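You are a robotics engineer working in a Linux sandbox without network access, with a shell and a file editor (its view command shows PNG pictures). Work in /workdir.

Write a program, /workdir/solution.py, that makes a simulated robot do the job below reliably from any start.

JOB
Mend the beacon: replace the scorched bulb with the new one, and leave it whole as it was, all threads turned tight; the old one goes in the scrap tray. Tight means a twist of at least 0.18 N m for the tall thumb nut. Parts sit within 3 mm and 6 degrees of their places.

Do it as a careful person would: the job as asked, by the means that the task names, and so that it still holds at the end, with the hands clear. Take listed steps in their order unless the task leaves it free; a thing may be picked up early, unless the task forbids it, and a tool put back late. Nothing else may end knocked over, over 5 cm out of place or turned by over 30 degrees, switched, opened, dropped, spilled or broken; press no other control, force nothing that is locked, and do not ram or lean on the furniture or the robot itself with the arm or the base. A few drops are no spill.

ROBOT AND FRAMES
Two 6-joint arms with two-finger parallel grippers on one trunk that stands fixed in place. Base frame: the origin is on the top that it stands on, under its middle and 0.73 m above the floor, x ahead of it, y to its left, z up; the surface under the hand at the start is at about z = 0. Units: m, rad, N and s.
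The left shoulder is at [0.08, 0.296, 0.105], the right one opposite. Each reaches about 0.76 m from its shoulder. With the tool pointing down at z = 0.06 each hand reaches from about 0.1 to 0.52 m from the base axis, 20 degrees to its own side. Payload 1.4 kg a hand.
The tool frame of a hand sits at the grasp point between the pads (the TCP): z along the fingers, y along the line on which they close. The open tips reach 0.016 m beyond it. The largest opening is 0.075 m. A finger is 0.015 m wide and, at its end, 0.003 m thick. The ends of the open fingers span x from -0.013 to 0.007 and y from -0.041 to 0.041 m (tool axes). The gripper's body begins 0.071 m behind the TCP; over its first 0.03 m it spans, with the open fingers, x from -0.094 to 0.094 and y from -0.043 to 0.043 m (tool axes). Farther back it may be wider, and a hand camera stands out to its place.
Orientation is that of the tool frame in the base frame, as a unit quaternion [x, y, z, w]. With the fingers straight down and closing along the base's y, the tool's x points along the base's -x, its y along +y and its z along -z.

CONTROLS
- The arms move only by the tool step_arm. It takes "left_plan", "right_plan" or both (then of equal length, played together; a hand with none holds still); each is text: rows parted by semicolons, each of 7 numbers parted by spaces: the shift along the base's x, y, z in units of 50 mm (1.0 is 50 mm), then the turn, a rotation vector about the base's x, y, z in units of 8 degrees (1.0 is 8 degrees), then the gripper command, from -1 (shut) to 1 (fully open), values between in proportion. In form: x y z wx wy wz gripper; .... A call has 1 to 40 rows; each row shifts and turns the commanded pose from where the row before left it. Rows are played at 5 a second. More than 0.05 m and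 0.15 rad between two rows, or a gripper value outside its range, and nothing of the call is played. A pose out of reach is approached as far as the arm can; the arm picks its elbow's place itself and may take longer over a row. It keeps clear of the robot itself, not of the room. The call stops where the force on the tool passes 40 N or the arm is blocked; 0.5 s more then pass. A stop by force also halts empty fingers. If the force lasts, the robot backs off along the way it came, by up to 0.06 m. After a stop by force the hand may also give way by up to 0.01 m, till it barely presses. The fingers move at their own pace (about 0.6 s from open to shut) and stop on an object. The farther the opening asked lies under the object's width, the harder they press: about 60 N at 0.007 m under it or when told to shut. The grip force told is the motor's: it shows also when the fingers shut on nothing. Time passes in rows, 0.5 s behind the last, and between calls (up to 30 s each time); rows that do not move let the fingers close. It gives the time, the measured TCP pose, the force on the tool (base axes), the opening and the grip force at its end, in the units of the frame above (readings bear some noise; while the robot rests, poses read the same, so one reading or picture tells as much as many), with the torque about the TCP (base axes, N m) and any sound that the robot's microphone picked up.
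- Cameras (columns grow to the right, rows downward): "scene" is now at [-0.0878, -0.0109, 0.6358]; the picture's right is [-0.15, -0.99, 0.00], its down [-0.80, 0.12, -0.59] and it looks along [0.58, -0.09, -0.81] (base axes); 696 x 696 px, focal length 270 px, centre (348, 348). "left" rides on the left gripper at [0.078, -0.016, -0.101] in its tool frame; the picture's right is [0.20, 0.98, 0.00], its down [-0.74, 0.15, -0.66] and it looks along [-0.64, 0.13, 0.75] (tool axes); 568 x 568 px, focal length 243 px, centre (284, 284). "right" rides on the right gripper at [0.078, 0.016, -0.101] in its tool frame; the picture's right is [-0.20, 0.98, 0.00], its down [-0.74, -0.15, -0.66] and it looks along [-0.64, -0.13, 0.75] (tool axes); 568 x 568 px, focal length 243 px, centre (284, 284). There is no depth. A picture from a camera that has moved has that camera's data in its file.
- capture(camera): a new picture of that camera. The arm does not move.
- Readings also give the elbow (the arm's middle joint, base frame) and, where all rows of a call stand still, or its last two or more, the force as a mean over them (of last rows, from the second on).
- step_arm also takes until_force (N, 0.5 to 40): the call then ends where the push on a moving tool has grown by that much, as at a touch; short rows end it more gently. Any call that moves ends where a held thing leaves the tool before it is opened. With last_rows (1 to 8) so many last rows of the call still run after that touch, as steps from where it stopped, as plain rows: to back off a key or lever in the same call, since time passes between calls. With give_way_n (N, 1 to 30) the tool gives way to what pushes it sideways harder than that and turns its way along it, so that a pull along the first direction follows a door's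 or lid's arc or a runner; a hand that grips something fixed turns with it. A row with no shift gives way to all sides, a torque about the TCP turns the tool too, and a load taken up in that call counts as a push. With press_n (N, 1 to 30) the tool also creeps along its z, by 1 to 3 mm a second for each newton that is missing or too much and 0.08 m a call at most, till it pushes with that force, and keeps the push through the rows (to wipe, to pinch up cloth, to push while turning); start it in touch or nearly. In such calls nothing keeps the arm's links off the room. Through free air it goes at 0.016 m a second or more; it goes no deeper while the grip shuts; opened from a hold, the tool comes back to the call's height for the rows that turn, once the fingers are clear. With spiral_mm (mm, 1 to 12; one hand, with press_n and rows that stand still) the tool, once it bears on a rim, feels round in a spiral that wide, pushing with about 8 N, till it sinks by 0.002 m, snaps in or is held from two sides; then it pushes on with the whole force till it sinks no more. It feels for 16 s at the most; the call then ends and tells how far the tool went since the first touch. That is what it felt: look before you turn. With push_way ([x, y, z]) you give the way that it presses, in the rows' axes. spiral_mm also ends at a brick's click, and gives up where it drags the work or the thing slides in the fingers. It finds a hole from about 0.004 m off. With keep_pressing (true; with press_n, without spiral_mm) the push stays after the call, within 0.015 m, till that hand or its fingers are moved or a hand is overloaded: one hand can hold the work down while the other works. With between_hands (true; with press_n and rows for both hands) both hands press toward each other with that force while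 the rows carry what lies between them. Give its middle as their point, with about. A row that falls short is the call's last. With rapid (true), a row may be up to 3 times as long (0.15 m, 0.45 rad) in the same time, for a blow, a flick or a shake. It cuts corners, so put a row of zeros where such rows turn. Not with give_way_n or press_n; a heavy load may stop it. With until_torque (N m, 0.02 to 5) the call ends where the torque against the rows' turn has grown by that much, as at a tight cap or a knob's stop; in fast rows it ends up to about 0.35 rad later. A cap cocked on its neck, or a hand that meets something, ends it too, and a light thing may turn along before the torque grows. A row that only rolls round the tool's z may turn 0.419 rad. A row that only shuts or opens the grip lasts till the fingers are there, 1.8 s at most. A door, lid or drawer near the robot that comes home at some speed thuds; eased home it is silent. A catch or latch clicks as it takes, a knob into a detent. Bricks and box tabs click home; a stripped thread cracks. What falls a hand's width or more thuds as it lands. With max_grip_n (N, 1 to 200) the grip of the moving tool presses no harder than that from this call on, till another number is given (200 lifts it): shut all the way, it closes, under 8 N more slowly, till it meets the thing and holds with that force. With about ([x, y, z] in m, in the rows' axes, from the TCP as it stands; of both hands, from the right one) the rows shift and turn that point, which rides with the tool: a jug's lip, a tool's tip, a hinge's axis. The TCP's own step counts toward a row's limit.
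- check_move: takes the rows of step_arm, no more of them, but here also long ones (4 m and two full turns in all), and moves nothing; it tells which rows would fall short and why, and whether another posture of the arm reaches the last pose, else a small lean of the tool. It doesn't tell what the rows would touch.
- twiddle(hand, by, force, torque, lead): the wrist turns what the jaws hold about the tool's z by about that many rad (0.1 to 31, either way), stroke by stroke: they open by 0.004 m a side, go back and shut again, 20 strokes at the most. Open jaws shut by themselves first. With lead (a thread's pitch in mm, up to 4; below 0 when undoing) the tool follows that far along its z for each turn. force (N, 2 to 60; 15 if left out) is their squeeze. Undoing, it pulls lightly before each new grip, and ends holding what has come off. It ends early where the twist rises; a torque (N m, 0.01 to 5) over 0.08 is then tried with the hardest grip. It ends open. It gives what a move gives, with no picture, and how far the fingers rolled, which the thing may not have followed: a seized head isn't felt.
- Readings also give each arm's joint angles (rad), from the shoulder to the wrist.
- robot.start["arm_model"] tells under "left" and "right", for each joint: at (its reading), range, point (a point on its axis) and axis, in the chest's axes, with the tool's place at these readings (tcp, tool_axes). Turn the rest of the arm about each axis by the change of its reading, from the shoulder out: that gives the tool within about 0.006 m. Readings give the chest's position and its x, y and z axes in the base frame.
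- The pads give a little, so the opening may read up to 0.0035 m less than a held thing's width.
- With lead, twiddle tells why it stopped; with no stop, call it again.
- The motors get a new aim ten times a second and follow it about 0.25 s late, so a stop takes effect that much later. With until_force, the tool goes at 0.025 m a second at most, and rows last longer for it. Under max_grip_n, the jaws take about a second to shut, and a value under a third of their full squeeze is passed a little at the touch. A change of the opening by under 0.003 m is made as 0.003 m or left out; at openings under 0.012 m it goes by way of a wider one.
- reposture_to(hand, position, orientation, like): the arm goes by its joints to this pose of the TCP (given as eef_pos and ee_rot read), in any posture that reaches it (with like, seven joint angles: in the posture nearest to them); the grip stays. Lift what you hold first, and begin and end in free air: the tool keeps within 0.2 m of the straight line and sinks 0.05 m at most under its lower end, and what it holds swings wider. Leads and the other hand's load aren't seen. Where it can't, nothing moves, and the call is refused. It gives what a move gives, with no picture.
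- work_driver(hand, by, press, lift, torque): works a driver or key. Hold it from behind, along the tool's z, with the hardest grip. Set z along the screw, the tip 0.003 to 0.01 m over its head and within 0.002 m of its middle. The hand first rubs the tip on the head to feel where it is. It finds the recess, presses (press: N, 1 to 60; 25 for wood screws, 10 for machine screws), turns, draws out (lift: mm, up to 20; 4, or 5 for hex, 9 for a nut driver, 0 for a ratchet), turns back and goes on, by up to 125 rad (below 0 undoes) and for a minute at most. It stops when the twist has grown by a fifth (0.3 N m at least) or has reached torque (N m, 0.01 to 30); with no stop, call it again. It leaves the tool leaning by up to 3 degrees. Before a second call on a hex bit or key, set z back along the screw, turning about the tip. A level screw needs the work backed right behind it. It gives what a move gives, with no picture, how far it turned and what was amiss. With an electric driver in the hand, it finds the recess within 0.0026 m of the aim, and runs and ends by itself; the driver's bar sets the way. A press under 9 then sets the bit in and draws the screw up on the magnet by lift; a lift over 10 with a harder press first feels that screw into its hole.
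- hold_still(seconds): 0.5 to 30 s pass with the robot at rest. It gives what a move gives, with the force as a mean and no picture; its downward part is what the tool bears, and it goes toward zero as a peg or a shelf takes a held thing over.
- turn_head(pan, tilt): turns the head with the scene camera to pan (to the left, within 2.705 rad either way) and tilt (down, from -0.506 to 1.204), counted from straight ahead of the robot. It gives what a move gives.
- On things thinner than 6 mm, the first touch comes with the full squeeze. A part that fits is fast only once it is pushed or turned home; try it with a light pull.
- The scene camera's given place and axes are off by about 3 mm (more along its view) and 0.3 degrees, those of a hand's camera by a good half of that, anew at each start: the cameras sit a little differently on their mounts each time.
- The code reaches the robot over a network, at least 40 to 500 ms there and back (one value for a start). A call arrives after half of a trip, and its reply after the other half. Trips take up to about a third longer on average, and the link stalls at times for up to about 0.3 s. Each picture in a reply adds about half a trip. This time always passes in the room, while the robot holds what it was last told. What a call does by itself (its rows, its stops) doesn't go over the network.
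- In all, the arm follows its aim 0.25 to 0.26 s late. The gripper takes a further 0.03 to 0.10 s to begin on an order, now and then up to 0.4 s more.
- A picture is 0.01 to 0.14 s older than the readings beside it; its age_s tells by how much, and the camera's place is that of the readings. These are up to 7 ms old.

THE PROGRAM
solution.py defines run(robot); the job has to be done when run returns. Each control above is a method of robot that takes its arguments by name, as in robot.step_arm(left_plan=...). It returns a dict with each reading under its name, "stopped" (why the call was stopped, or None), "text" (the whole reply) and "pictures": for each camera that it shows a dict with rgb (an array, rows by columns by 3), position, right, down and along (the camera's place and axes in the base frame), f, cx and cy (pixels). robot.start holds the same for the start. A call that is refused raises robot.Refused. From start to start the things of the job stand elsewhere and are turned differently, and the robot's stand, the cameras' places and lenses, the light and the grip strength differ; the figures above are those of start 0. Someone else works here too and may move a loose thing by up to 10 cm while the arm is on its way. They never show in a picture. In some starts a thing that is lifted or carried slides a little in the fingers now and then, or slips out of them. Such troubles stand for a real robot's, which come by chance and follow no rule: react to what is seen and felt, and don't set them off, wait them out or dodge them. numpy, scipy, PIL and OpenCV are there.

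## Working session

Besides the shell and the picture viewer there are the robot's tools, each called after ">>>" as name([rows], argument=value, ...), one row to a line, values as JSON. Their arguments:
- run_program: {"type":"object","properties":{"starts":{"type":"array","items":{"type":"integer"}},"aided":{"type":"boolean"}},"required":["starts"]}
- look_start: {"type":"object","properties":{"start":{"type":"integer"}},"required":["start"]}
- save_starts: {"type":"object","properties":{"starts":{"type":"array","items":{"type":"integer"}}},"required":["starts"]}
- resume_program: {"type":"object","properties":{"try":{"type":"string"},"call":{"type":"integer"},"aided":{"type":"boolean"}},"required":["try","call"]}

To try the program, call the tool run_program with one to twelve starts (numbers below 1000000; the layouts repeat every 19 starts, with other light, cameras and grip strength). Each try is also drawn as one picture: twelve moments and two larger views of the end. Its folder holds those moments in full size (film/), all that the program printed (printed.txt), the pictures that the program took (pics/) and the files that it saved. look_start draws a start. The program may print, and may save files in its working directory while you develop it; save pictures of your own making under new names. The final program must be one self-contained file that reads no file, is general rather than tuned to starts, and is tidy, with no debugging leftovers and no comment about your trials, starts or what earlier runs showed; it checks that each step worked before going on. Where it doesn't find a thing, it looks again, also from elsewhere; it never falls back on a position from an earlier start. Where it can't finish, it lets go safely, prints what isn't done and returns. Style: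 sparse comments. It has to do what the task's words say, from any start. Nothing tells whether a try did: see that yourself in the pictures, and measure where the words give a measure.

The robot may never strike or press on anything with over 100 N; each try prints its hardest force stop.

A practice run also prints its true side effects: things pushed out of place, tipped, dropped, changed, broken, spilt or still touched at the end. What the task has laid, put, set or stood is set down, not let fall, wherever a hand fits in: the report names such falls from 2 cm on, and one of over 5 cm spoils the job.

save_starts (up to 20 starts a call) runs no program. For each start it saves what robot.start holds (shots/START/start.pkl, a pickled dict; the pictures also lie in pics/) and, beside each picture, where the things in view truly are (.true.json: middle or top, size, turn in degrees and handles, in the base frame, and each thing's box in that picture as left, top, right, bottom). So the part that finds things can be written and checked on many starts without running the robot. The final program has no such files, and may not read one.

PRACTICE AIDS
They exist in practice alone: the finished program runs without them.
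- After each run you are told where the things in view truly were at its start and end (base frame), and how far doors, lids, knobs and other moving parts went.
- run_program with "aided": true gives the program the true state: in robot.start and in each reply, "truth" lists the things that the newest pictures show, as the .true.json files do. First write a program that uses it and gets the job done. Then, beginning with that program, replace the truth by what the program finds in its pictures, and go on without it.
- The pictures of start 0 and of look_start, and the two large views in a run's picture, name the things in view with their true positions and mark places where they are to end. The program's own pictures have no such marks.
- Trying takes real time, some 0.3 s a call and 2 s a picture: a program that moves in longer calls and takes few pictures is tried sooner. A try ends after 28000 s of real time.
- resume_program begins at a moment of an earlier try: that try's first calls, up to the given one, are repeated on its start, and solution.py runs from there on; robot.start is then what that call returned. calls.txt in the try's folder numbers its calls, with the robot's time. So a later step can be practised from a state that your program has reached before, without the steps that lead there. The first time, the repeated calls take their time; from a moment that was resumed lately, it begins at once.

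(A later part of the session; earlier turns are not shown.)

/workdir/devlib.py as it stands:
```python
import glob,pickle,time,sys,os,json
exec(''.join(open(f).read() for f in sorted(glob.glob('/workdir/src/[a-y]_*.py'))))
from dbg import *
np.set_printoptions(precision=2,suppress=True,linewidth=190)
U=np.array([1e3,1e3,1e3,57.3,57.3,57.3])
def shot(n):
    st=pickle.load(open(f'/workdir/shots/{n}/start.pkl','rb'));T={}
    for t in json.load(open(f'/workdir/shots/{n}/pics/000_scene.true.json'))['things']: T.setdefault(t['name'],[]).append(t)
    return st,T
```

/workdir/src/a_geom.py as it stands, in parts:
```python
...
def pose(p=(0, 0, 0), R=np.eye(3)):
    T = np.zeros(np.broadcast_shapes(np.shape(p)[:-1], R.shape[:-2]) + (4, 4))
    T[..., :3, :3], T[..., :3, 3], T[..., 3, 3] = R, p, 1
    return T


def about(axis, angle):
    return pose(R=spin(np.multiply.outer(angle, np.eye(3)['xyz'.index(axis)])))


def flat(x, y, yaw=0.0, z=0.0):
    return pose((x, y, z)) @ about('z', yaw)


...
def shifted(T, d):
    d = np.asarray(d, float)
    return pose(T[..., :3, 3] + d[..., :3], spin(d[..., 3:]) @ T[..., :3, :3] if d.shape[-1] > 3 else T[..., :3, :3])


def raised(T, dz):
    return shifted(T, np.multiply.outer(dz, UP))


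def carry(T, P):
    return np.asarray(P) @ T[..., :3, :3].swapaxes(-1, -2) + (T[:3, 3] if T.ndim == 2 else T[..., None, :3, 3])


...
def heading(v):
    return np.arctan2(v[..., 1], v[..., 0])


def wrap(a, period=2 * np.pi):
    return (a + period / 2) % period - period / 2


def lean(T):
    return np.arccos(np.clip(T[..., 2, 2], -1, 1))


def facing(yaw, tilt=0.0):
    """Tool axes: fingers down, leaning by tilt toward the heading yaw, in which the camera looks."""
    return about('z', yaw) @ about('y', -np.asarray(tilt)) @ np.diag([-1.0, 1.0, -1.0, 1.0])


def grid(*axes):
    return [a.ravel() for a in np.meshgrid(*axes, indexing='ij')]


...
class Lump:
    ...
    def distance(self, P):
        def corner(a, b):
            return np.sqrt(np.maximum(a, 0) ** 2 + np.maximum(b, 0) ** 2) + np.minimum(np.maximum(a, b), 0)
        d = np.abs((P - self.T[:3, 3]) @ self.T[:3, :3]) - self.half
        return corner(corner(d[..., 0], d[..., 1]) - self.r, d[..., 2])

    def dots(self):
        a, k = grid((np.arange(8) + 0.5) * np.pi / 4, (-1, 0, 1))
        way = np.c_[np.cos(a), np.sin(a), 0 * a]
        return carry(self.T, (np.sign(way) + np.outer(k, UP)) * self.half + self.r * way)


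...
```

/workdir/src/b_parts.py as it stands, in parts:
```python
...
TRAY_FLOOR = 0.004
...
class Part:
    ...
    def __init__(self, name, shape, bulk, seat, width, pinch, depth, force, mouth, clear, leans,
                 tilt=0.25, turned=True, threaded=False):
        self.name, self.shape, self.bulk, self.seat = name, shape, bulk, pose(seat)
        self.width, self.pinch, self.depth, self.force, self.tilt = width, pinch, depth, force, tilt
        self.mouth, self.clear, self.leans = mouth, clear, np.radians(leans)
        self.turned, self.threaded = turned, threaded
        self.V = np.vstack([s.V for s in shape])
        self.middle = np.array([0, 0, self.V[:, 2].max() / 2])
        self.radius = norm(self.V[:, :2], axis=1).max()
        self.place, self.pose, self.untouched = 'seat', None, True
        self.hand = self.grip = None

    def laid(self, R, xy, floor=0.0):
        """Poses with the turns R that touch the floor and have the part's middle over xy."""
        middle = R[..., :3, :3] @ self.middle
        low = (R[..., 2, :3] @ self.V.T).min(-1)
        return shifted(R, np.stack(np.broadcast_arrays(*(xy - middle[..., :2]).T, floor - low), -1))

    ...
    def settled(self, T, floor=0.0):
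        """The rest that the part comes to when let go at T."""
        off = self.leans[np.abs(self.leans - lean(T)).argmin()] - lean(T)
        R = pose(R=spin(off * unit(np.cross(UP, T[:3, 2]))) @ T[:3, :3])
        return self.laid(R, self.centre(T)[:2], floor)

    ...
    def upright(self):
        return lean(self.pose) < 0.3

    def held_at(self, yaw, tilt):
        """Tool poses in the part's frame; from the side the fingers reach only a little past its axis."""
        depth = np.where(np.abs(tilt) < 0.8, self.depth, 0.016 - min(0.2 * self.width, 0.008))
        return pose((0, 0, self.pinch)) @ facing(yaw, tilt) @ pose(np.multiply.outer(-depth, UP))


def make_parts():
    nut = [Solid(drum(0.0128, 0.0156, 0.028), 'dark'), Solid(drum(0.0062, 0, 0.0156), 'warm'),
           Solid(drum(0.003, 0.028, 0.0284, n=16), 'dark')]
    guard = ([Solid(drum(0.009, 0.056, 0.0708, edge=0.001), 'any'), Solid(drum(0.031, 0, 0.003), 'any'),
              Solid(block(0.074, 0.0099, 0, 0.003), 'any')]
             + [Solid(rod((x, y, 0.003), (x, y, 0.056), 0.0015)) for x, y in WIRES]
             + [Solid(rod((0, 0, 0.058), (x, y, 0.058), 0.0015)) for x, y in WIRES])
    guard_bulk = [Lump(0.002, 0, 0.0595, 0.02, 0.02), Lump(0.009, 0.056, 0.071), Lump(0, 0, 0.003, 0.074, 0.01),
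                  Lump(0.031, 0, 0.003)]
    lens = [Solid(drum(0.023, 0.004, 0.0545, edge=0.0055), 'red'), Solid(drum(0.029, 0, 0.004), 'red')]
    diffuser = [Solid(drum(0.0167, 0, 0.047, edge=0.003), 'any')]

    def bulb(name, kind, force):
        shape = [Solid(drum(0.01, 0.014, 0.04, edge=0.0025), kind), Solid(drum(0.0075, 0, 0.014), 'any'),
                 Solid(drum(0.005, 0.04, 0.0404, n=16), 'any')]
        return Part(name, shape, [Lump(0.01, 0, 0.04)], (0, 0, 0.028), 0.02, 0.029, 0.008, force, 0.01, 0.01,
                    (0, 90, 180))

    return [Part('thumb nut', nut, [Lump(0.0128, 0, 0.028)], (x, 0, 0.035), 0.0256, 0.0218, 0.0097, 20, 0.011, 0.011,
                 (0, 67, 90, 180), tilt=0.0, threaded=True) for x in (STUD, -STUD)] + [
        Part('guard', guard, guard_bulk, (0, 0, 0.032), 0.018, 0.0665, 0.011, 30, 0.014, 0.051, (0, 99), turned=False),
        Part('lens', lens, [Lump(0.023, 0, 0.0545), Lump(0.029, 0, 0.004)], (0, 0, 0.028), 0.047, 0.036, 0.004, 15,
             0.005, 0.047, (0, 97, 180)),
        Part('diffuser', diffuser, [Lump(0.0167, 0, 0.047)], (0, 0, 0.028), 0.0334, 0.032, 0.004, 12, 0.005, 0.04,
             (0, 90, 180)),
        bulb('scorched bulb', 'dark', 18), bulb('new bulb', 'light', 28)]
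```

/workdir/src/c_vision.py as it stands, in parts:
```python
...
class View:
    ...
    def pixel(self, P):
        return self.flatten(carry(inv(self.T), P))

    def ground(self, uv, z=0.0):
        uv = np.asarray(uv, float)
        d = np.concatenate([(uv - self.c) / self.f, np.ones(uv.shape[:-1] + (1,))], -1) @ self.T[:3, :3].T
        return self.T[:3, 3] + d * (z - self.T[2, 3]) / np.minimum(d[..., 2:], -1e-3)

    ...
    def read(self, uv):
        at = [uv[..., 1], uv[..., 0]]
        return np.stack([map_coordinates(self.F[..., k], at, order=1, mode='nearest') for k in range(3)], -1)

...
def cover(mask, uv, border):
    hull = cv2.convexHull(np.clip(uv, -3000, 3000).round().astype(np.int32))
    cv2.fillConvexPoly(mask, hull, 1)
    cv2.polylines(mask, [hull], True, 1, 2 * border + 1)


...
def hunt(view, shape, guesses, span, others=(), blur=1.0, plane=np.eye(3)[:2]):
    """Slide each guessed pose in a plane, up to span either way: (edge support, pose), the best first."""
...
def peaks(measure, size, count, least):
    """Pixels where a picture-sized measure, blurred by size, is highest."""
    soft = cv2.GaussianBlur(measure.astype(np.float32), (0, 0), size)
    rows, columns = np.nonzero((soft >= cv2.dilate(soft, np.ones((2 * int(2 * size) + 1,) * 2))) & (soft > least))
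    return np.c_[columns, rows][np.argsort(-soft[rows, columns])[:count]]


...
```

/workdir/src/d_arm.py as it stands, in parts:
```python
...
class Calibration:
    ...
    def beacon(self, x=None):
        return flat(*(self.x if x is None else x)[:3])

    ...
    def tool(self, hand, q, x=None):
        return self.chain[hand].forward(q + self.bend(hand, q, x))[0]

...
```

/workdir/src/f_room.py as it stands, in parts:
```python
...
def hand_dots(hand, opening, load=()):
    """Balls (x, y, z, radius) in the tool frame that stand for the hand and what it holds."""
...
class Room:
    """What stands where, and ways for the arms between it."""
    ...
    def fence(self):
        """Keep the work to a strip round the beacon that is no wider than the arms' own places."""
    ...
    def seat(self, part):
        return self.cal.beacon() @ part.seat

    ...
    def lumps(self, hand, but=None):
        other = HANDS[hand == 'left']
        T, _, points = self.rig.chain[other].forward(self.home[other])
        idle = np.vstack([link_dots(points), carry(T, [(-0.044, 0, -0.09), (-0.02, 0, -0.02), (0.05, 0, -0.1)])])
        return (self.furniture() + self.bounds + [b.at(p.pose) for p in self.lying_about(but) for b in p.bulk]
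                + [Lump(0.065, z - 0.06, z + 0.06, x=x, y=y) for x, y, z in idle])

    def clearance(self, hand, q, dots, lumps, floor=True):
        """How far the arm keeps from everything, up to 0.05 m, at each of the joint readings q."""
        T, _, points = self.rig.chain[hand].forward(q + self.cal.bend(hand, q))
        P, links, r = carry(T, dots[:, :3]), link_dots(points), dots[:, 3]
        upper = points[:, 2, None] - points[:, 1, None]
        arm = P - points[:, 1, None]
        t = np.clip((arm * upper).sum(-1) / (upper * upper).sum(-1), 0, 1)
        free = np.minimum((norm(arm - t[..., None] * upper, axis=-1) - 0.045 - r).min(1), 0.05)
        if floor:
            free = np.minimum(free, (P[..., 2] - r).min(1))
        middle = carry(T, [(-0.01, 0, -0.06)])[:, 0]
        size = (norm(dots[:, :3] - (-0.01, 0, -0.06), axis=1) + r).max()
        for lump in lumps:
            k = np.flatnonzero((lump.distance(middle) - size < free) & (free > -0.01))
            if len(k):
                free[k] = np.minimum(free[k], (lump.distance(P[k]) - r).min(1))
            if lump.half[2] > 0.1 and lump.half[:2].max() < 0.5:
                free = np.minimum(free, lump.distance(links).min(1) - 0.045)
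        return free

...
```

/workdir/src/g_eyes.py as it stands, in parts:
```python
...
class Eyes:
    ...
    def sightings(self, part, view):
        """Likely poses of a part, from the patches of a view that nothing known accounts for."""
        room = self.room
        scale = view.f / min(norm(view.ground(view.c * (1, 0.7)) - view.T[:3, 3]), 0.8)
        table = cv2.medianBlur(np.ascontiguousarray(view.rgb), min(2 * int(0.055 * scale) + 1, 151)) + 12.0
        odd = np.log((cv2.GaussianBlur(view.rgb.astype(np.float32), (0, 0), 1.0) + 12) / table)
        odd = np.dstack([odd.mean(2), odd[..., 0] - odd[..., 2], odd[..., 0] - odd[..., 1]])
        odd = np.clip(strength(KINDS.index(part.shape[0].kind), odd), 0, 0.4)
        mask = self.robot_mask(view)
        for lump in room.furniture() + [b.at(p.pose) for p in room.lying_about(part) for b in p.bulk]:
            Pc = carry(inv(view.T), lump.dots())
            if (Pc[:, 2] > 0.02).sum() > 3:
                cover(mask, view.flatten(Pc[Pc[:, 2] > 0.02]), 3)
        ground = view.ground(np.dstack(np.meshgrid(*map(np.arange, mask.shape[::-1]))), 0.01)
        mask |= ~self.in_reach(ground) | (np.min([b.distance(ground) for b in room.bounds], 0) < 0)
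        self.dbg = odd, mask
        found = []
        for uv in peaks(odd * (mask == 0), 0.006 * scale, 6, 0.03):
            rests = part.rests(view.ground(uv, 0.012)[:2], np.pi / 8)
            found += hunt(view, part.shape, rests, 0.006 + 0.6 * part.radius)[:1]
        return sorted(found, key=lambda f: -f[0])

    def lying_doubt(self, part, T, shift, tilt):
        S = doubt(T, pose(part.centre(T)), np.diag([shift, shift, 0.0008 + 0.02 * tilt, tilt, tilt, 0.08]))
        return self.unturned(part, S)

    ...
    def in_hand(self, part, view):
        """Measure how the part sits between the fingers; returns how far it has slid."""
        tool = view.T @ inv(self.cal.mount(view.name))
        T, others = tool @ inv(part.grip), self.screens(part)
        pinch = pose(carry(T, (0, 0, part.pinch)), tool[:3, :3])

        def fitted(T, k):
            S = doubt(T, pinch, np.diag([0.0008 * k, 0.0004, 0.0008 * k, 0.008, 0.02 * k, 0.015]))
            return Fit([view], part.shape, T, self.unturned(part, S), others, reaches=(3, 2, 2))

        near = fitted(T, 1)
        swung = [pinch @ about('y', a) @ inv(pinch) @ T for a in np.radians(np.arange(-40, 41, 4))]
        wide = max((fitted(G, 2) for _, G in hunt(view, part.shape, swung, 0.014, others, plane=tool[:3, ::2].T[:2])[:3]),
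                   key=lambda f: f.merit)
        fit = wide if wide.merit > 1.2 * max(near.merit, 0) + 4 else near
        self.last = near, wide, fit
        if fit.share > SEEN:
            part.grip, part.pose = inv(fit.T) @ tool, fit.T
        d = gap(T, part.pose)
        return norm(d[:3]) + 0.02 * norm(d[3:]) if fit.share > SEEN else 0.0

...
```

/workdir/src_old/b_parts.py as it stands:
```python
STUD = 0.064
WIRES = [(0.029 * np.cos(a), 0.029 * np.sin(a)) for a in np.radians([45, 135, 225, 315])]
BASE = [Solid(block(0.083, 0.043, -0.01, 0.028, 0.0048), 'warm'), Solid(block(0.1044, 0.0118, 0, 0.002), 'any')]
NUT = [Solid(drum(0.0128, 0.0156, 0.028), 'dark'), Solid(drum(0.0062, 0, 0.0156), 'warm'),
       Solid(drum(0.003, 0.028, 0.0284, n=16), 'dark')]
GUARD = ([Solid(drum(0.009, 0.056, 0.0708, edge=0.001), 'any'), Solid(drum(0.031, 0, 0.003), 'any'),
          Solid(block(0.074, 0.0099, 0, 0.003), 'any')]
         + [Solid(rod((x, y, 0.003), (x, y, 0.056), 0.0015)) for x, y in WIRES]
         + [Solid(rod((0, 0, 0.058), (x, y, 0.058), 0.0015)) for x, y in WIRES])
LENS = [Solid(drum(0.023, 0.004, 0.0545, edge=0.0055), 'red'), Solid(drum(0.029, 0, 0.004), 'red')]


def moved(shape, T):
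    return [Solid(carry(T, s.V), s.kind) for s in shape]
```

View /workdir/v/m.png

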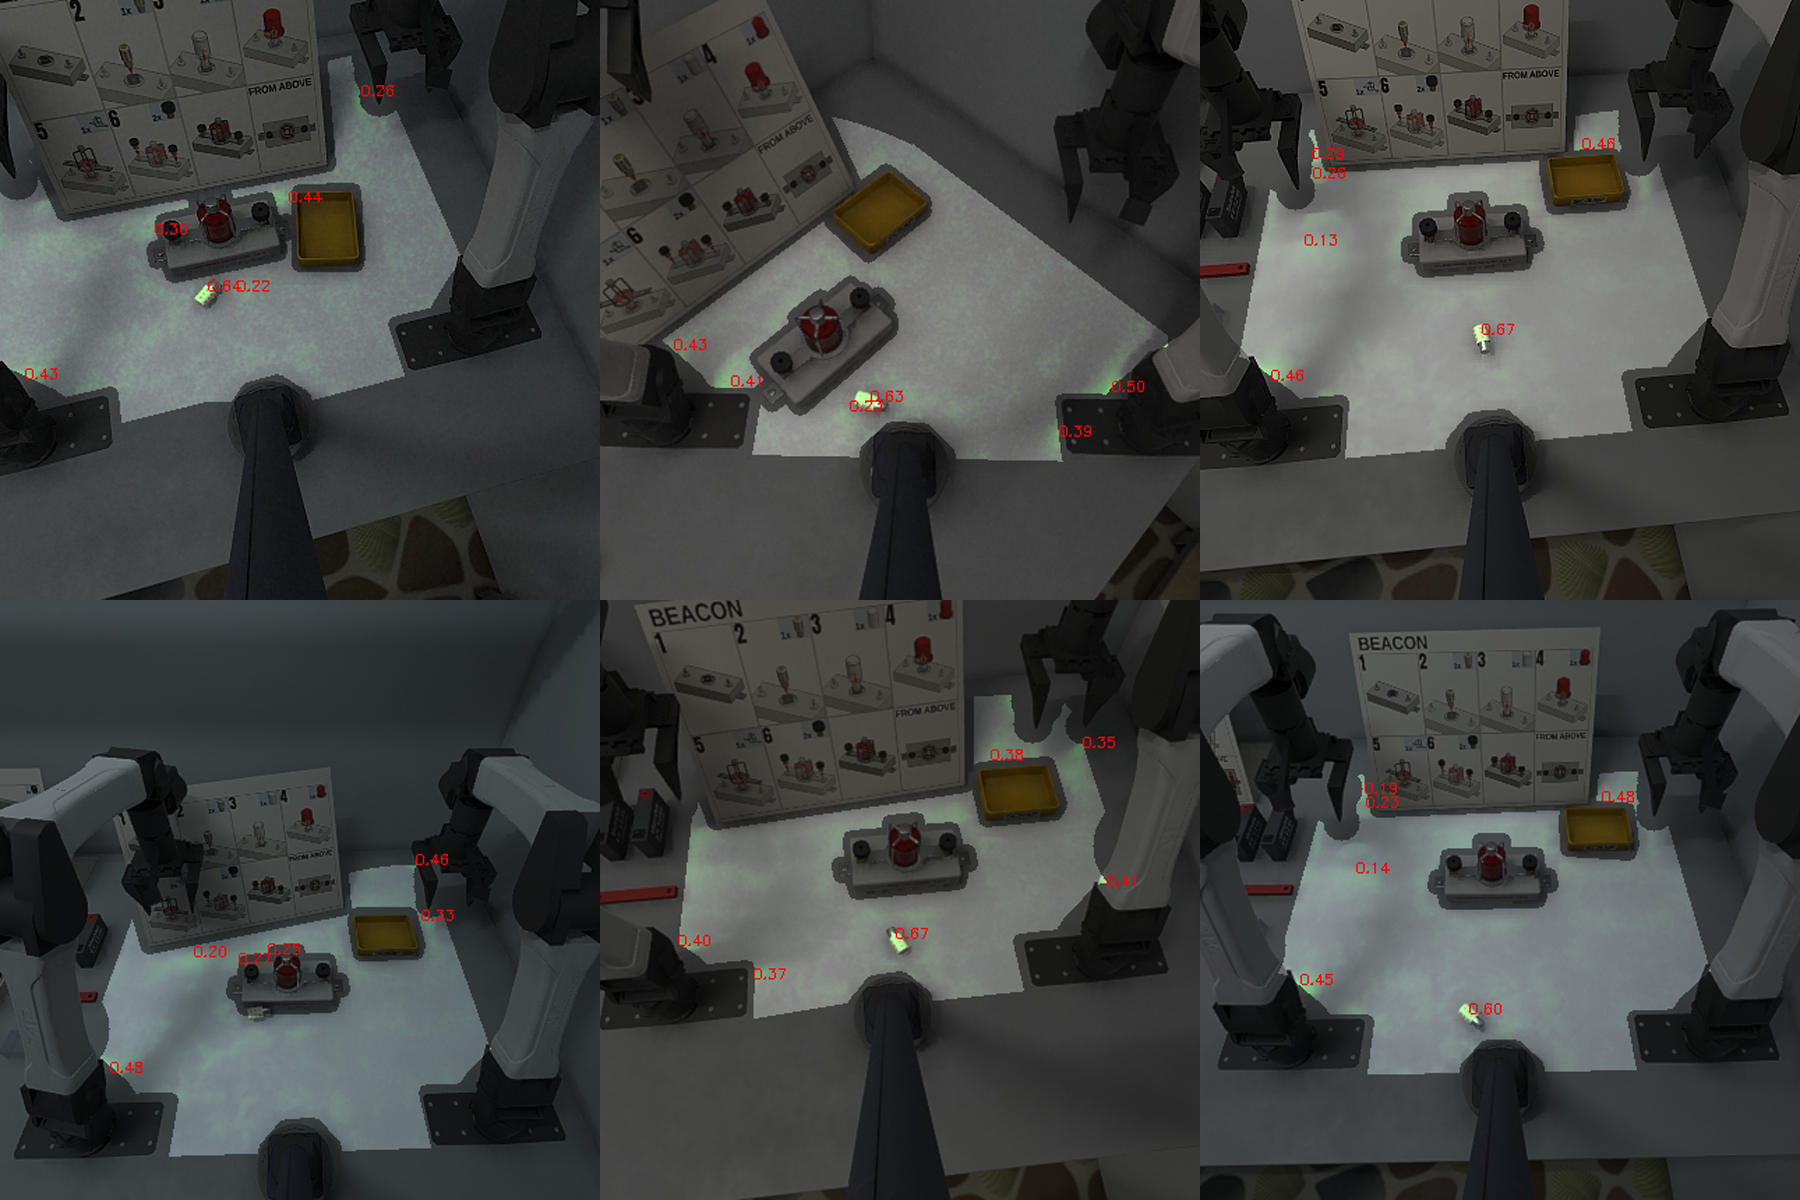

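```bash
cd /workdir && python - <<'E'
s=open('src/g_eyes.py').read()
a=s.index("        self.dbg = odd, mask");b=s.index("    def lying_doubt")
s=s[:a]+'''        odd, found = odd * (mask == 0), []
        for uv in peaks(odd, 0.006 * scale, 6, 0.03):
            rests = part.rests(view.ground(uv, 0.012)[:2], np.pi / 8)
            support, T = hunt(view, part.shape, rests, 0.006 + 0.6 * part.radius)[0]
            patch = np.zeros_like(mask)
            cover(patch, view.pixel(carry(T, part.shape[0].V)), 0)
            found.append((support * min(1, odd[patch > 0].sum() / (0.12 * patch.sum() + 1)), T))
        return sorted(found, key=lambda f: -f[0])

'''+s[b:]
s=s.replace("pinch = pose(carry(T, (0, 0, part.pinch)), tool[:3, :3])","pinch = pose(carry(T, part.pinched(part.grip)[0]), tool[:3, :3])")
open('src/g_eyes.py','w').write(s)
s=open('src/b_parts.py').read()
s=s.replace('''

def make_parts():''','''
    def held_by_ends(self, yaw):
        R = about('z', yaw) @ about('y', np.pi / 2) @ about('z', np.array([[-np.pi / 2], [np.pi / 2]]))
        return (pose(self.middle) @ R @ pose((0, 0, -0.0115))).reshape(-1, 4, 4)

    def pinched(self, grip):
        """The point between the pads, and the part's width there."""
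        return (self.middle, 2 * self.middle[2]) if abs(grip[2, 1]) > 0.7 else (self.pinch * UP, self.width)


def make_parts():''')
open('src/b_parts.py','w').write(s)
E
cat > src/h_plan.py <<'E'
# ---------------------------------------------------------------- choosing hands, grips and places

RISE = 0.045
TOP_TILTS = np.array([0, 0.12, -0.12, 0.25, -0.25, 0.4])
SIDE_TILTS = np.radians([54, 58, 62, 68, 78, 90, 102, 115, 130, 146, 152, 165, 180, -165, -115, -102, -90, -78, -65])
STANDING_TILT = np.radians(58)


class Planner:
    """Goals: 'seat', 'tray', and on the table 'stand', 'lie' (ready to be stood up) and 'between' (for both hands)."""

    def __init__(self, room):
        self.room, self.cal, self.chain = room, room.cal, room.rig.chain

    @staticmethod
    def opening(part, grip):
        return min(FULL, part.pinched(grip)[1] + 0.014)

    @staticmethod
    def rise(part, at_seat):
        return max(part.clear + 0.012, 0.026) if at_seat else RISE

    def reach_cost(self, hand, part, tools, opening, rise):
        stages = [raised(tools, dz) for dz in (0, rise / 3, rise)]
        return self.room.cost(hand, stages, hand_dots(hand, opening), self.room.lumps(hand, part))

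    def grips(self, part):
        """Tool poses in the part's frame that come from above, with their kinds and costs."""
        down = heading(-part.pose[2, :3])
        if part.upright():
            kind, yaw = grid(np.arange(len(TOP_TILTS)), np.arange(36) * np.pi / 18)
            grips, cost = part.held_at(yaw, part.tilt + TOP_TILTS[kind]), 1.2 * np.abs(TOP_TILTS[kind])
            cost = cost + 0.02 * np.abs(wrap(yaw - part.taken_from))
        else:
            kind, yaw = grid(np.arange(len(SIDE_TILTS)), down + np.arange(24) * np.pi / 12)
            grips, cost = part.held_at(yaw, SIDE_TILTS[kind]), np.zeros(len(kind))
            if part.width < 0.03 and part.turned:
                ends = part.held_by_ends(down + np.radians(np.arange(-42, 43, 7)))
                grips, kind, cost = np.vstack([grips, ends]), np.r_[kind, [-1] * len(ends)], np.r_[cost, [1.5] * len(ends)]
        tools = part.pose @ grips
        ok = (tools[:, 2, 2] < -0.65) & (np.abs(tools[:, 2, 1]) < 0.3)
        cost = cost + 2 * np.abs(tools[:, 2, 1])
        return grips[ok], (kind if part.turned else np.arange(len(kind)))[ok], cost[ok]

    def taking(self, part, goal):
        """The best (hand, grip) with which the part can be both taken and brought to the goal, or None."""
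        grips, kinds, costs = self.grips(part)
        options, known, best = [], {}, (np.inf, None)
        for hand in HANDS:
            cost = costs.copy()
            for opening in {self.opening(part, g) for g in grips}:
                k = np.array([self.opening(part, g) == opening for g in grips])
                cost[k] += self.reach_cost(hand, part, part.pose @ grips[k], opening,
                                           self.rise(part, part.place in ('seat', 'perch')))
            options += [(cost[i], hand, i) for i in np.flatnonzero(np.isfinite(cost))]
        for cost, hand, i in sorted(options):
            if cost > best[0] or (best[1] and len(known) > 7):
                break
            if (hand, kinds[i]) not in known:
                known[hand, kinds[i]] = self.placing(hand, part, grips[i], goal)[0]
            if cost + known[hand, kinds[i]] < best[0]:
                best = cost + known[hand, kinds[i]], (hand, grips[i])
        return best[1]

    def placing(self, hand, part, grip, goal):
        """The best (cost, pose of the part) at the goal for this grip."""
        opening = self.opening(part, grip)
        if goal == 'seat':
            yaws = np.arange(0, 2 * np.pi, np.pi / 18 if part.turned else np.pi)
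            poses = self.room.seat(part) @ about('z', yaws)
            cost = self.reach_cost(hand, part, poses @ grip, opening, self.rise(part, True)) + 0.05 * np.abs(wrap(yaws))
            if part.threaded:
                cost += self.reach_cost(hand, part, poses @ about('z', -0.8) @ grip, opening, 0.006)
            return cost.min(), poses[cost.argmin()]
        tilts = np.radians(np.arange(-36, 61, 4))
        wanted = {'lie': [np.pi / 2], 'tray': part.leans[:2], 'rest': part.leans}.get(goal, [0])
        off = np.abs(lean(facing(0, tilts) @ inv(grip))[:, None] - wanted).min(1)
        tilt_cost = 5 * off + 0.3 * np.abs(tilts)
        few = [i for i in np.argsort(tilt_cost) if off[i] < (0.4 if goal == 'lie' else 0.23)][:4]
        spots, spot_cost = self.spots(hand, part, goal)
        others = self.room.lumps(hand, part)
        bulk = np.vstack([b.dots() for b in part.bulk])
        best = np.inf, None
        for first in range(0, len(spots) if few else 0, 10):
            s, t, turn = grid(np.arange(first, min(first + 10, len(spots))), few, np.linspace(-1.8, 1.8, 9))
            R = facing(heading(spots[s] - self.chain[hand].foot) + turn, tilts[t]) @ inv(grip)
            poses = part.laid(pose(R=R[:, :3, :3]), spots[s], TRAY_FLOOR if goal == 'tray' else 0.0)
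            cost = spot_cost[s] + tilt_cost[t] + 0.05 * np.abs(turn)
            cost += self.reach_cost(hand, part, poses @ grip, opening, RISE)
            k = np.flatnonzero(np.isfinite(cost))
            if goal != 'tray' and len(k):
                room_left = np.min([b.distance(carry(poses[k], bulk)).min(1) for b in others], 0)
                cost[k] += np.where(room_left > 0.018, 2 * np.maximum(1 - room_left / 0.05, 0) ** 2, np.inf)
            if goal == 'lie' and len(k):
                tools = poses[k] @ part.held_at(heading(-poses[k, 2, :3]), STANDING_TILT)
                cost[k] += np.min([self.reach_cost(h, part, tools, part.width + 0.014, RISE) for h in HANDS], 0)
            if cost.min() < best[0]:
                best = cost.min(), poses[cost.argmin()]
            if best[1] is not None and (best[0] < 1.5 or first >= 20):
                break
        return best

    def spots(self, hand, part, goal):
        """Free places for a part, the handiest first, with their costs."""
        room = self.room
        if goal == 'tray':
            xy = np.transpose(grid((0, -0.02, 0.02), (0, -0.008, 0.008), 0))
            return carry(room.tray, xy)[:, :2], 15 * norm(xy, axis=1)
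        P = np.transpose(grid(np.arange(0.1, 0.5, 0.02), np.arange(-0.44, 0.45, 0.02), 0.005))
        free = np.min([b.distance(P) for b in room.lumps(hand, part)], 0) - min(part.radius, 0.04)
        out = np.array([norm(P[:, :2] - self.chain[h].foot, axis=1) for h in (HANDS if goal == 'between' else [hand])])
        ideal = 0.29 if part.upright() else 0.33
        cost = (3 * np.maximum(1 - free / 0.06, 0) ** 2 + 1.5 * norm(P[:, :2] - self.cal.beacon()[:2, 3], axis=1)
                + 40 * ((out - ideal) ** 2).max(0))
        k = np.flatnonzero((free > 0.02) & (out.min(0) > 0.17) & (out.max(0) < 0.43))
        chosen = []
        for i in k[np.argsort(cost[k])]:
            if all(norm(P[i] - P[j]) > 0.025 for j in chosen) and len(chosen) < 60:
                chosen.append(i)
        return P[chosen, :2], cost[chosen]

    def sweep(self, nut):
        """The hand, tilt and widest range of headings for turning a nut."""
        best = 0, None
        for hand, tilt in [(h, t) for t in (0, 0.12, 0.25) for h in HANDS]:
            yaws = heading(nut.pose[:2, 3] - self.chain[hand].foot) + np.arange(-2.1, 2.1, 0.04)
            tools = pose(self.room.seat(nut)[:3, 3]) @ nut.held_at(yaws, tilt)
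            cost = self.room.cost(hand, [tools, raised(tools, 0.012), raised(tools, 0.03)],
                                  hand_dots(hand, nut.width + 0.012), self.room.lumps(hand, nut), least=0.006, wanted=0.012)
            for run in np.split(np.arange(len(yaws)), np.flatnonzero(np.isinf(cost))):
                run = run[np.isfinite(cost[run])]
                while len(run) > 66:
                    run = run[1:] if cost[run[0]] > cost[run[-1]] else run[:-1]
                worth = len(run) / (1 + cost[run].mean() + 6 * tilt) if len(run) > 10 else 0
                if worth > best[0]:
                    best = worth, (hand, tilt, yaws[run[0]], yaws[run[-1]])
        return best[1]

    def vantage(self, hand, point, away, turn, tilt, clear=0.02):
        """(cost, tool pose) for a look at a point, as near as may be to the given distance, turn and tilt."""
        d, a, t = grid((0, 0.03, -0.025, 0.06, 0.1), np.arange(-1.8, 1.81, 0.3), (0, 0.15, 0.3, 0.5, 0.7))
        R = facing(heading(point[:2] - self.chain[hand].foot) + a, t)
        tools = shifted(R, point - (away + d)[:, None] * R[:, :3, 2])
        cost = self.room.cost(hand, [tools], hand_dots(hand, FULL), self.room.lumps(hand), clear, 1.3 * clear)
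        cost += 15 * np.abs(d) + np.abs(a - turn) + 1.5 * np.abs(t - tilt)
        return cost.min(), tools[cost.argmin()]


E
python - <<'E'
s=open('/workdir/src/b_parts.py').read()
s=s.replace("        self.hand = self.grip = None\n","        self.hand = self.grip = None\n        self.taken_from = 0.0\n")
open('/workdir/src/b_parts.py','w').write(s)
E
cat > t_plan.py <<'E'
from devlib import *
class R:
    def __init__(s,st): s.start=st
def world(n):
    st,T=shot(n);rig=Rig(R(st));room=Room(rig);pl=Planner(room)
    c=T['red lens'][0];rig.cal.x[:3]=*c['centre'][:2],np.radians(c['yaw']);room.fence()
    c=T['scrap tray'][0];room.tray=flat(*c['centre'][:2],np.radians(c['yaw']))
    c=min(T['leaflet'],key=lambda t:abs(t['centre'][1]-rig.cal.x[1]));room.leaflet=flat(*c['centre'][:2],np.radians(c['yaw']))@pose((0,-.091,0))
    for p in room.parts:p.pose=room.seat(p)
    b=room.parts[-1];c=T['new bulb'][0];b.place='table';b.pose=b.laid(about('z',np.radians(c['yaw']))@about('y',np.pi/2),np.array(c['centre'][:2]))
    return rig,room,pl
def desc(T): return f"({T[0,3]:.2f},{T[1,3]:.2f} h{np.degrees(heading(np.cross(T[:3,1],UP))):.0f} t{np.degrees(np.arcsin(-T[2,0])):.0f})"
def do(room,pl,p,goals,out):
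    for g in goals:
        t=time.time();r=pl.taking(p,g)
        if r:
            h,grip=r;c0=pl.reach_cost(h,p,(p.pose@grip)[None],pl.opening(p,grip),pl.rise(p,p.place=='seat'))[0];c,G=pl.placing(h,p,grip,g)
            out.append(f"{p.name[:7]}>{g} {h[0]} {desc(p.pose@grip)}{c0:.1f}{desc(G@grip)}{c:.1f} {time.time()-t:.0f}s")
            p.taken_from=heading(grip[:3,2]) if p.upright() else 0
            p.pose=G if g=='seat' else p.settled(G);p.place=g if g in('seat','tray') else 'table';return g
    out.append(f'{p.name} FAIL {goals}')
if __name__=='__main__':
  for n in map(int,sys.argv[1:] or range(19)):
    rig,room,pl=world(n);out=[];P=room.parts
    if do(room,pl,P[-1],['stand','lie'],out)=='lie':do(room,pl,P[-1],['stand'],out)
    for p in P[:2]:
        s=pl.sweep(p);out.append(f'sweep {s and (s[0],s[1],np.degrees(s[2:]).round())}')
        p.pose=raised(p.pose,.006);do(room,pl,p,['stand'],out)
    for p in P[2:5]:do(room,pl,p,['stand'],out)
    if do(room,pl,P[5],['tray','between'],out)=='between':do(room,pl,P[5],['tray'],out)
    for p in [P[6],P[4],P[3],P[2],P[0],P[1]]:
        if do(room,pl,p,['seat','between'],out)=='between':do(room,pl,p,['seat'],out)
    print(n,*(out if len(sys.argv)>1 else [o for o in out if 'FAIL' in o or 'sweep' in o or 'new bul>st' in o or '>lie' in o or 'betw' in o]),sep='\n   ' if len(sys.argv)>1 else ' | ',flush=True)
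E
python t_plan.py 2 4
```

```text
2
   new bul>stand r (0.17,-0.13 h-11 t-22)2.1(0.12,0.01 h79 t56)3.0 1s
   sweep ('left', 0, array([-172.,  -23.]))
   thumb n>stand r (0.24,-0.05 h-50 t-0)0.0(0.12,-0.06 h76 t-0)0.5 2s
   sweep ('left', 0, array([-27.,  67.]))
   thumb n>stand l (0.24,0.07 h60 t-0)0.0(0.32,0.16 h-28 t-0)0.4 2s
   guard>stand l (0.24,0.01 h-110 t14)0.8(0.34,0.26 h-8 t16)0.7 2s
   lens>stand r (0.24,0.01 h-10 t7)0.2(0.22,-0.18 h37 t8)0.7 1s
   diffuse>stand l (0.24,0.01 h-90 t7)0.6(0.12,0.10 h-73 t8)0.6 1s
   scorche>tray r (0.24,0.01 h-40 t-0)0.6(0.35,-0.19 h21 t-0)0.0 1s
   new bul>seat r (0.12,0.02 h79 t14)0.0(0.24,0.01 h-40 t14)0.8 0s
   diffuse>seat l (0.12,0.10 h-63 t14)0.0(0.24,0.01 h-80 t14)0.6 0s
   lens>seat r (0.22,-0.18 h27 t14)0.0(0.24,0.01 h-10 t14)0.2 0s
   guard>seat l (0.34,0.26 h-8 t14)0.0(0.24,0.01 h-110 t14)0.8 0s
   thumb n>seat l (0.12,-0.06 h16 t7)0.2(0.24,-0.05 h-70 t7)0.1 0s
   thumb n>seat l (0.32,0.16 h-138 t-14)0.3(0.24,0.08 h70 t-14)0.6 0s
4
   new bul>lie l (0.09,0.05 h-108 t-0)1.5(0.15,-0.04 h-180 t-4)4.0 5s
   new bul>stand l (0.15,-0.04 h0 t-22)2.1(0.12,-0.01 h-54 t56)3.1 0s
   sweep ('left', 0, array([-135.,   14.]))
   thumb n>stand l (0.21,0.06 h-45 t-0)0.0(0.28,0.14 h-36 t-0)0.4 1s
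   sweep ('left', 0, array([-189., -109.]))
   thumb n>stand l (0.12,0.15 h175 t-0)0.1(0.22,-0.04 h-65 t-0)0.8 1s
   guard>stand l (0.16,0.11 h-65 t14)0.8(0.14,-0.12 h-53 t16)1.5 1s
   lens>stand r (0.16,0.11 h25 t14)0.1(0.30,-0.10 h40 t16)0.6 1s
   diffuse>stand l (0.16,0.11 h-45 t7)0.6(0.22,0.20 h-6 t8)0.8 1s
   scorche>tray l (0.16,0.11 h-45 t7)0.7(0.38,0.04 h-39 t8)0.1 1s
   new bul>seat l (0.12,-0.02 h-54 t14)0.0(0.16,0.11 h-45 t14)0.8 0s
   diffuse>seat l (0.22,0.20 h-6 t14)0.0(0.16,0.11 h-45 t14)0.6 0s
   lens>seat r (0.30,-0.10 h40 t14)0.0(0.16,0.11 h25 t14)0.1 0s
   guard>seat l (0.14,-0.12 h-63 t14)0.0(0.16,0.11 h-75 t14)0.8 0s
   thumb n>seat l (0.28,0.14 h-36 t-0)0.2(0.21,0.06 h-25 t-0)0.1 0s
   thumb n>seat l (0.22,-0.04 h35 t-0)0.2(0.12,0.15 h-135 t-0)1.1 1s
```

```bash
cd /workdir && sed -i "s/free = np.minimum(free, (P\[..., 2\] - r).min(1))/free = np.minimum(free, 2.5 * (P[..., 2] - r - 0.001).min(1))/" src/f_room.py && python - <<'E'
s=open('/workdir/src/f_room.py').read()
s=s.replace("def clearance(self, hand, q, dots, lumps, floor=True):","def clearance(self, hand, q, dots, lumps):")
s=s.replace("        if floor:\n            free = np","        free = np")
open('/workdir/src/f_room.py','w').write(s)
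E
(python t_plan.py > /tmp/o.txt; cut -c1-330 /tmp/o.txt | sed "s/array//g; s/new bul//g")
```

```text
0 | >stand l (0.15,0.13 h-122 t-22)1.5(0.12,-0.01 h-79 t56)2.0 1s | sweep ('left', 0, ([-172.,  -23.])) | sweep ('left', 0, ([-27.,  67.]))
1 | >lie r (0.20,0.05 h131 t-0)0.5(0.15,0.05 h51 t4)2.2 5s | >stand l (0.15,0.05 h51 t-22)1.5(0.18,0.01 h-68 t56)2.0 1s | sweep ('right', 0, ([-73.,  25.])) | sweep ('left', 0, ([-27.,  74.]))
2 | >stand r (0.17,-0.13 h-11 t-22)1.5(0.12,0.01 h79 t56)1.9 1s | sweep ('left', 0, ([-172.,  -23.])) | sweep ('left', 0, ([-27.,  67.]))
3 | >lie l (0.28,0.16 h-4 t-0)1.0(0.13,-0.06 h-158 t-4)2.3 4s | >stand l (0.13,-0.05 h22 t-22)1.5(0.12,-0.05 h-81 t56)2.2 1s | sweep ('left', 0, ([-135.,   14.])) | sweep ('left', 0, ([-189., -109.]))
4 | >lie l (0.09,0.05 h-108 t12)0.8(0.15,-0.04 h-180 t4)1.8 4s | >stand l (0.15,-0.04 h0 t-22)1.5(0.12,-0.05 h-81 t56)2.2 0s | sweep ('left', 0, ([-135.,   14.])) | sweep ('left', 0, ([-189., -109.]))
5 | >lie l (0.18,0.01 h-169 t12)0.8(0.19,0.01 h-39 t4)1.7 5s | >stand r (0.19,0.01 h141 t-22)1.5(0.22,-0.01 h62 t56)1.9 1s | sweep ('right', 0, ([-79.,  26.])) | sweep ('left', 0, ([-26.,  79.]))
6 | b FAIL ['stand', 'lie'] | sweep ('right', 0, ([-73.,  25.])) | sweep ('left', 0, ([-27.,  74.])) | b FAIL ['seat', 'between']
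7 | >lie l (0.10,-0.02 h25 t12)0.9(0.12,-0.05 h-81 t4)1.8 6s | >stand r (0.12,-0.05 h99 t-22)1.5(0.12,0.01 h79 t56)1.9 0s | sweep ('right', 0, ([-73.,  26.])) | sweep ('right', 0, ([  5., 154.]))
8 | >stand l (0.33,0.20 h-94 t-22)1.5(0.12,-0.01 h-79 t56)2.0 1s | sweep ('left', 0, ([-172.,  -23.])) | sweep ('left', 0, ([-27.,  67.]))
9 | >stand l (0.13,0.17 h-110 t-28)1.8(0.12,-0.01 h-79 t52)1.3 0s | sweep ('left', 0, ([-172.,  -23.])) | sweep ('left', 0, ([-27.,  67.]))
10 | >lie l (0.13,-0.06 h-65 t12)0.8(0.34,0.15 h-107 t4)1.8 6s | >stand l (0.34,0.15 h73 t-22)1.5(0.12,-0.01 h-79 t56)2.0 1s | sweep ('left', 0, ([-172.,  -23.])) | sweep ('left', 0, ([-27.,  67.]))
11 | >stand l (0.10,0.05 h46 t-32)1.9(0.22,0.03 h-60 t52)1.0 1s | sweep ('right', 0, ([-79.,  26.])) | sweep ('left', 0, ([-26.,  79.]))
12 | >stand r (0.12,-0.04 h66 t-22)1.5(0.12,0.01 h79 t56)1.9 1s | sweep ('left', 0, ([-172.,  -23.])) | sweep ('left', 0, ([-27.,  67.]))
13 | >lie l (0.29,0.19 h-50 t12)0.8(0.34,0.15 h-107 t4)1.8 5s | >stand l (0.34,0.15 h73 t-22)1.5(0.12,-0.01 h-79 t56)2.0 1s | sweep ('left', 0, ([-172.,  -23.])) | sweep ('left', 0, ([-27.,  67.]))
14 | >stand l (0.29,0.21 h-10 t-22)1.5(0.12,-0.01 h-79 t56)2.0 1s | sweep ('left', 0, ([-172.,  -23.])) | sweep ('left', 0, ([-27.,  67.]))
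15 | >stand r (0.10,0.10 h-23 t-22)1.5(0.18,-0.01 h68 t56)1.9 1s | sweep ('right', 0, ([-88.,  27.])) | sweep ('right', 0, ([  3., 152.]))
16 | >lie l (0.36,-0.01 h-5 t-0)1.4(0.34,0.15 h-107 t-4)2.2 3s | >stand l (0.34,0.15 h73 t-22)1.5(0.12,-0.01 h-79 t56)2.0 1s | sweep ('left', 0, ([-172.,  -23.])) | sweep ('left', 0, ([-27.,  67.]))
17 | >stand l (0.43,-0.01 h85 t-32)2.6(0.22,0.01 h-62 t52)1.0 1s | sweep ('right', 0, ([-85.,  27.])) | sweep ('left', 0, ([-27.,  73.]))
18 | >lie l (0.18,0.08 h-147 t12)2.0(0.12,-0.05 h-81 t4)1.8 2s | >stand r (0.12,-0.05 h99 t-22)1.5(0.12,0.01 h79 t56)1.9 0s | sweep ('left', 0, ([-172.,  -23.])) | sweep ('left', 0, ([-27.,  67.]))
```

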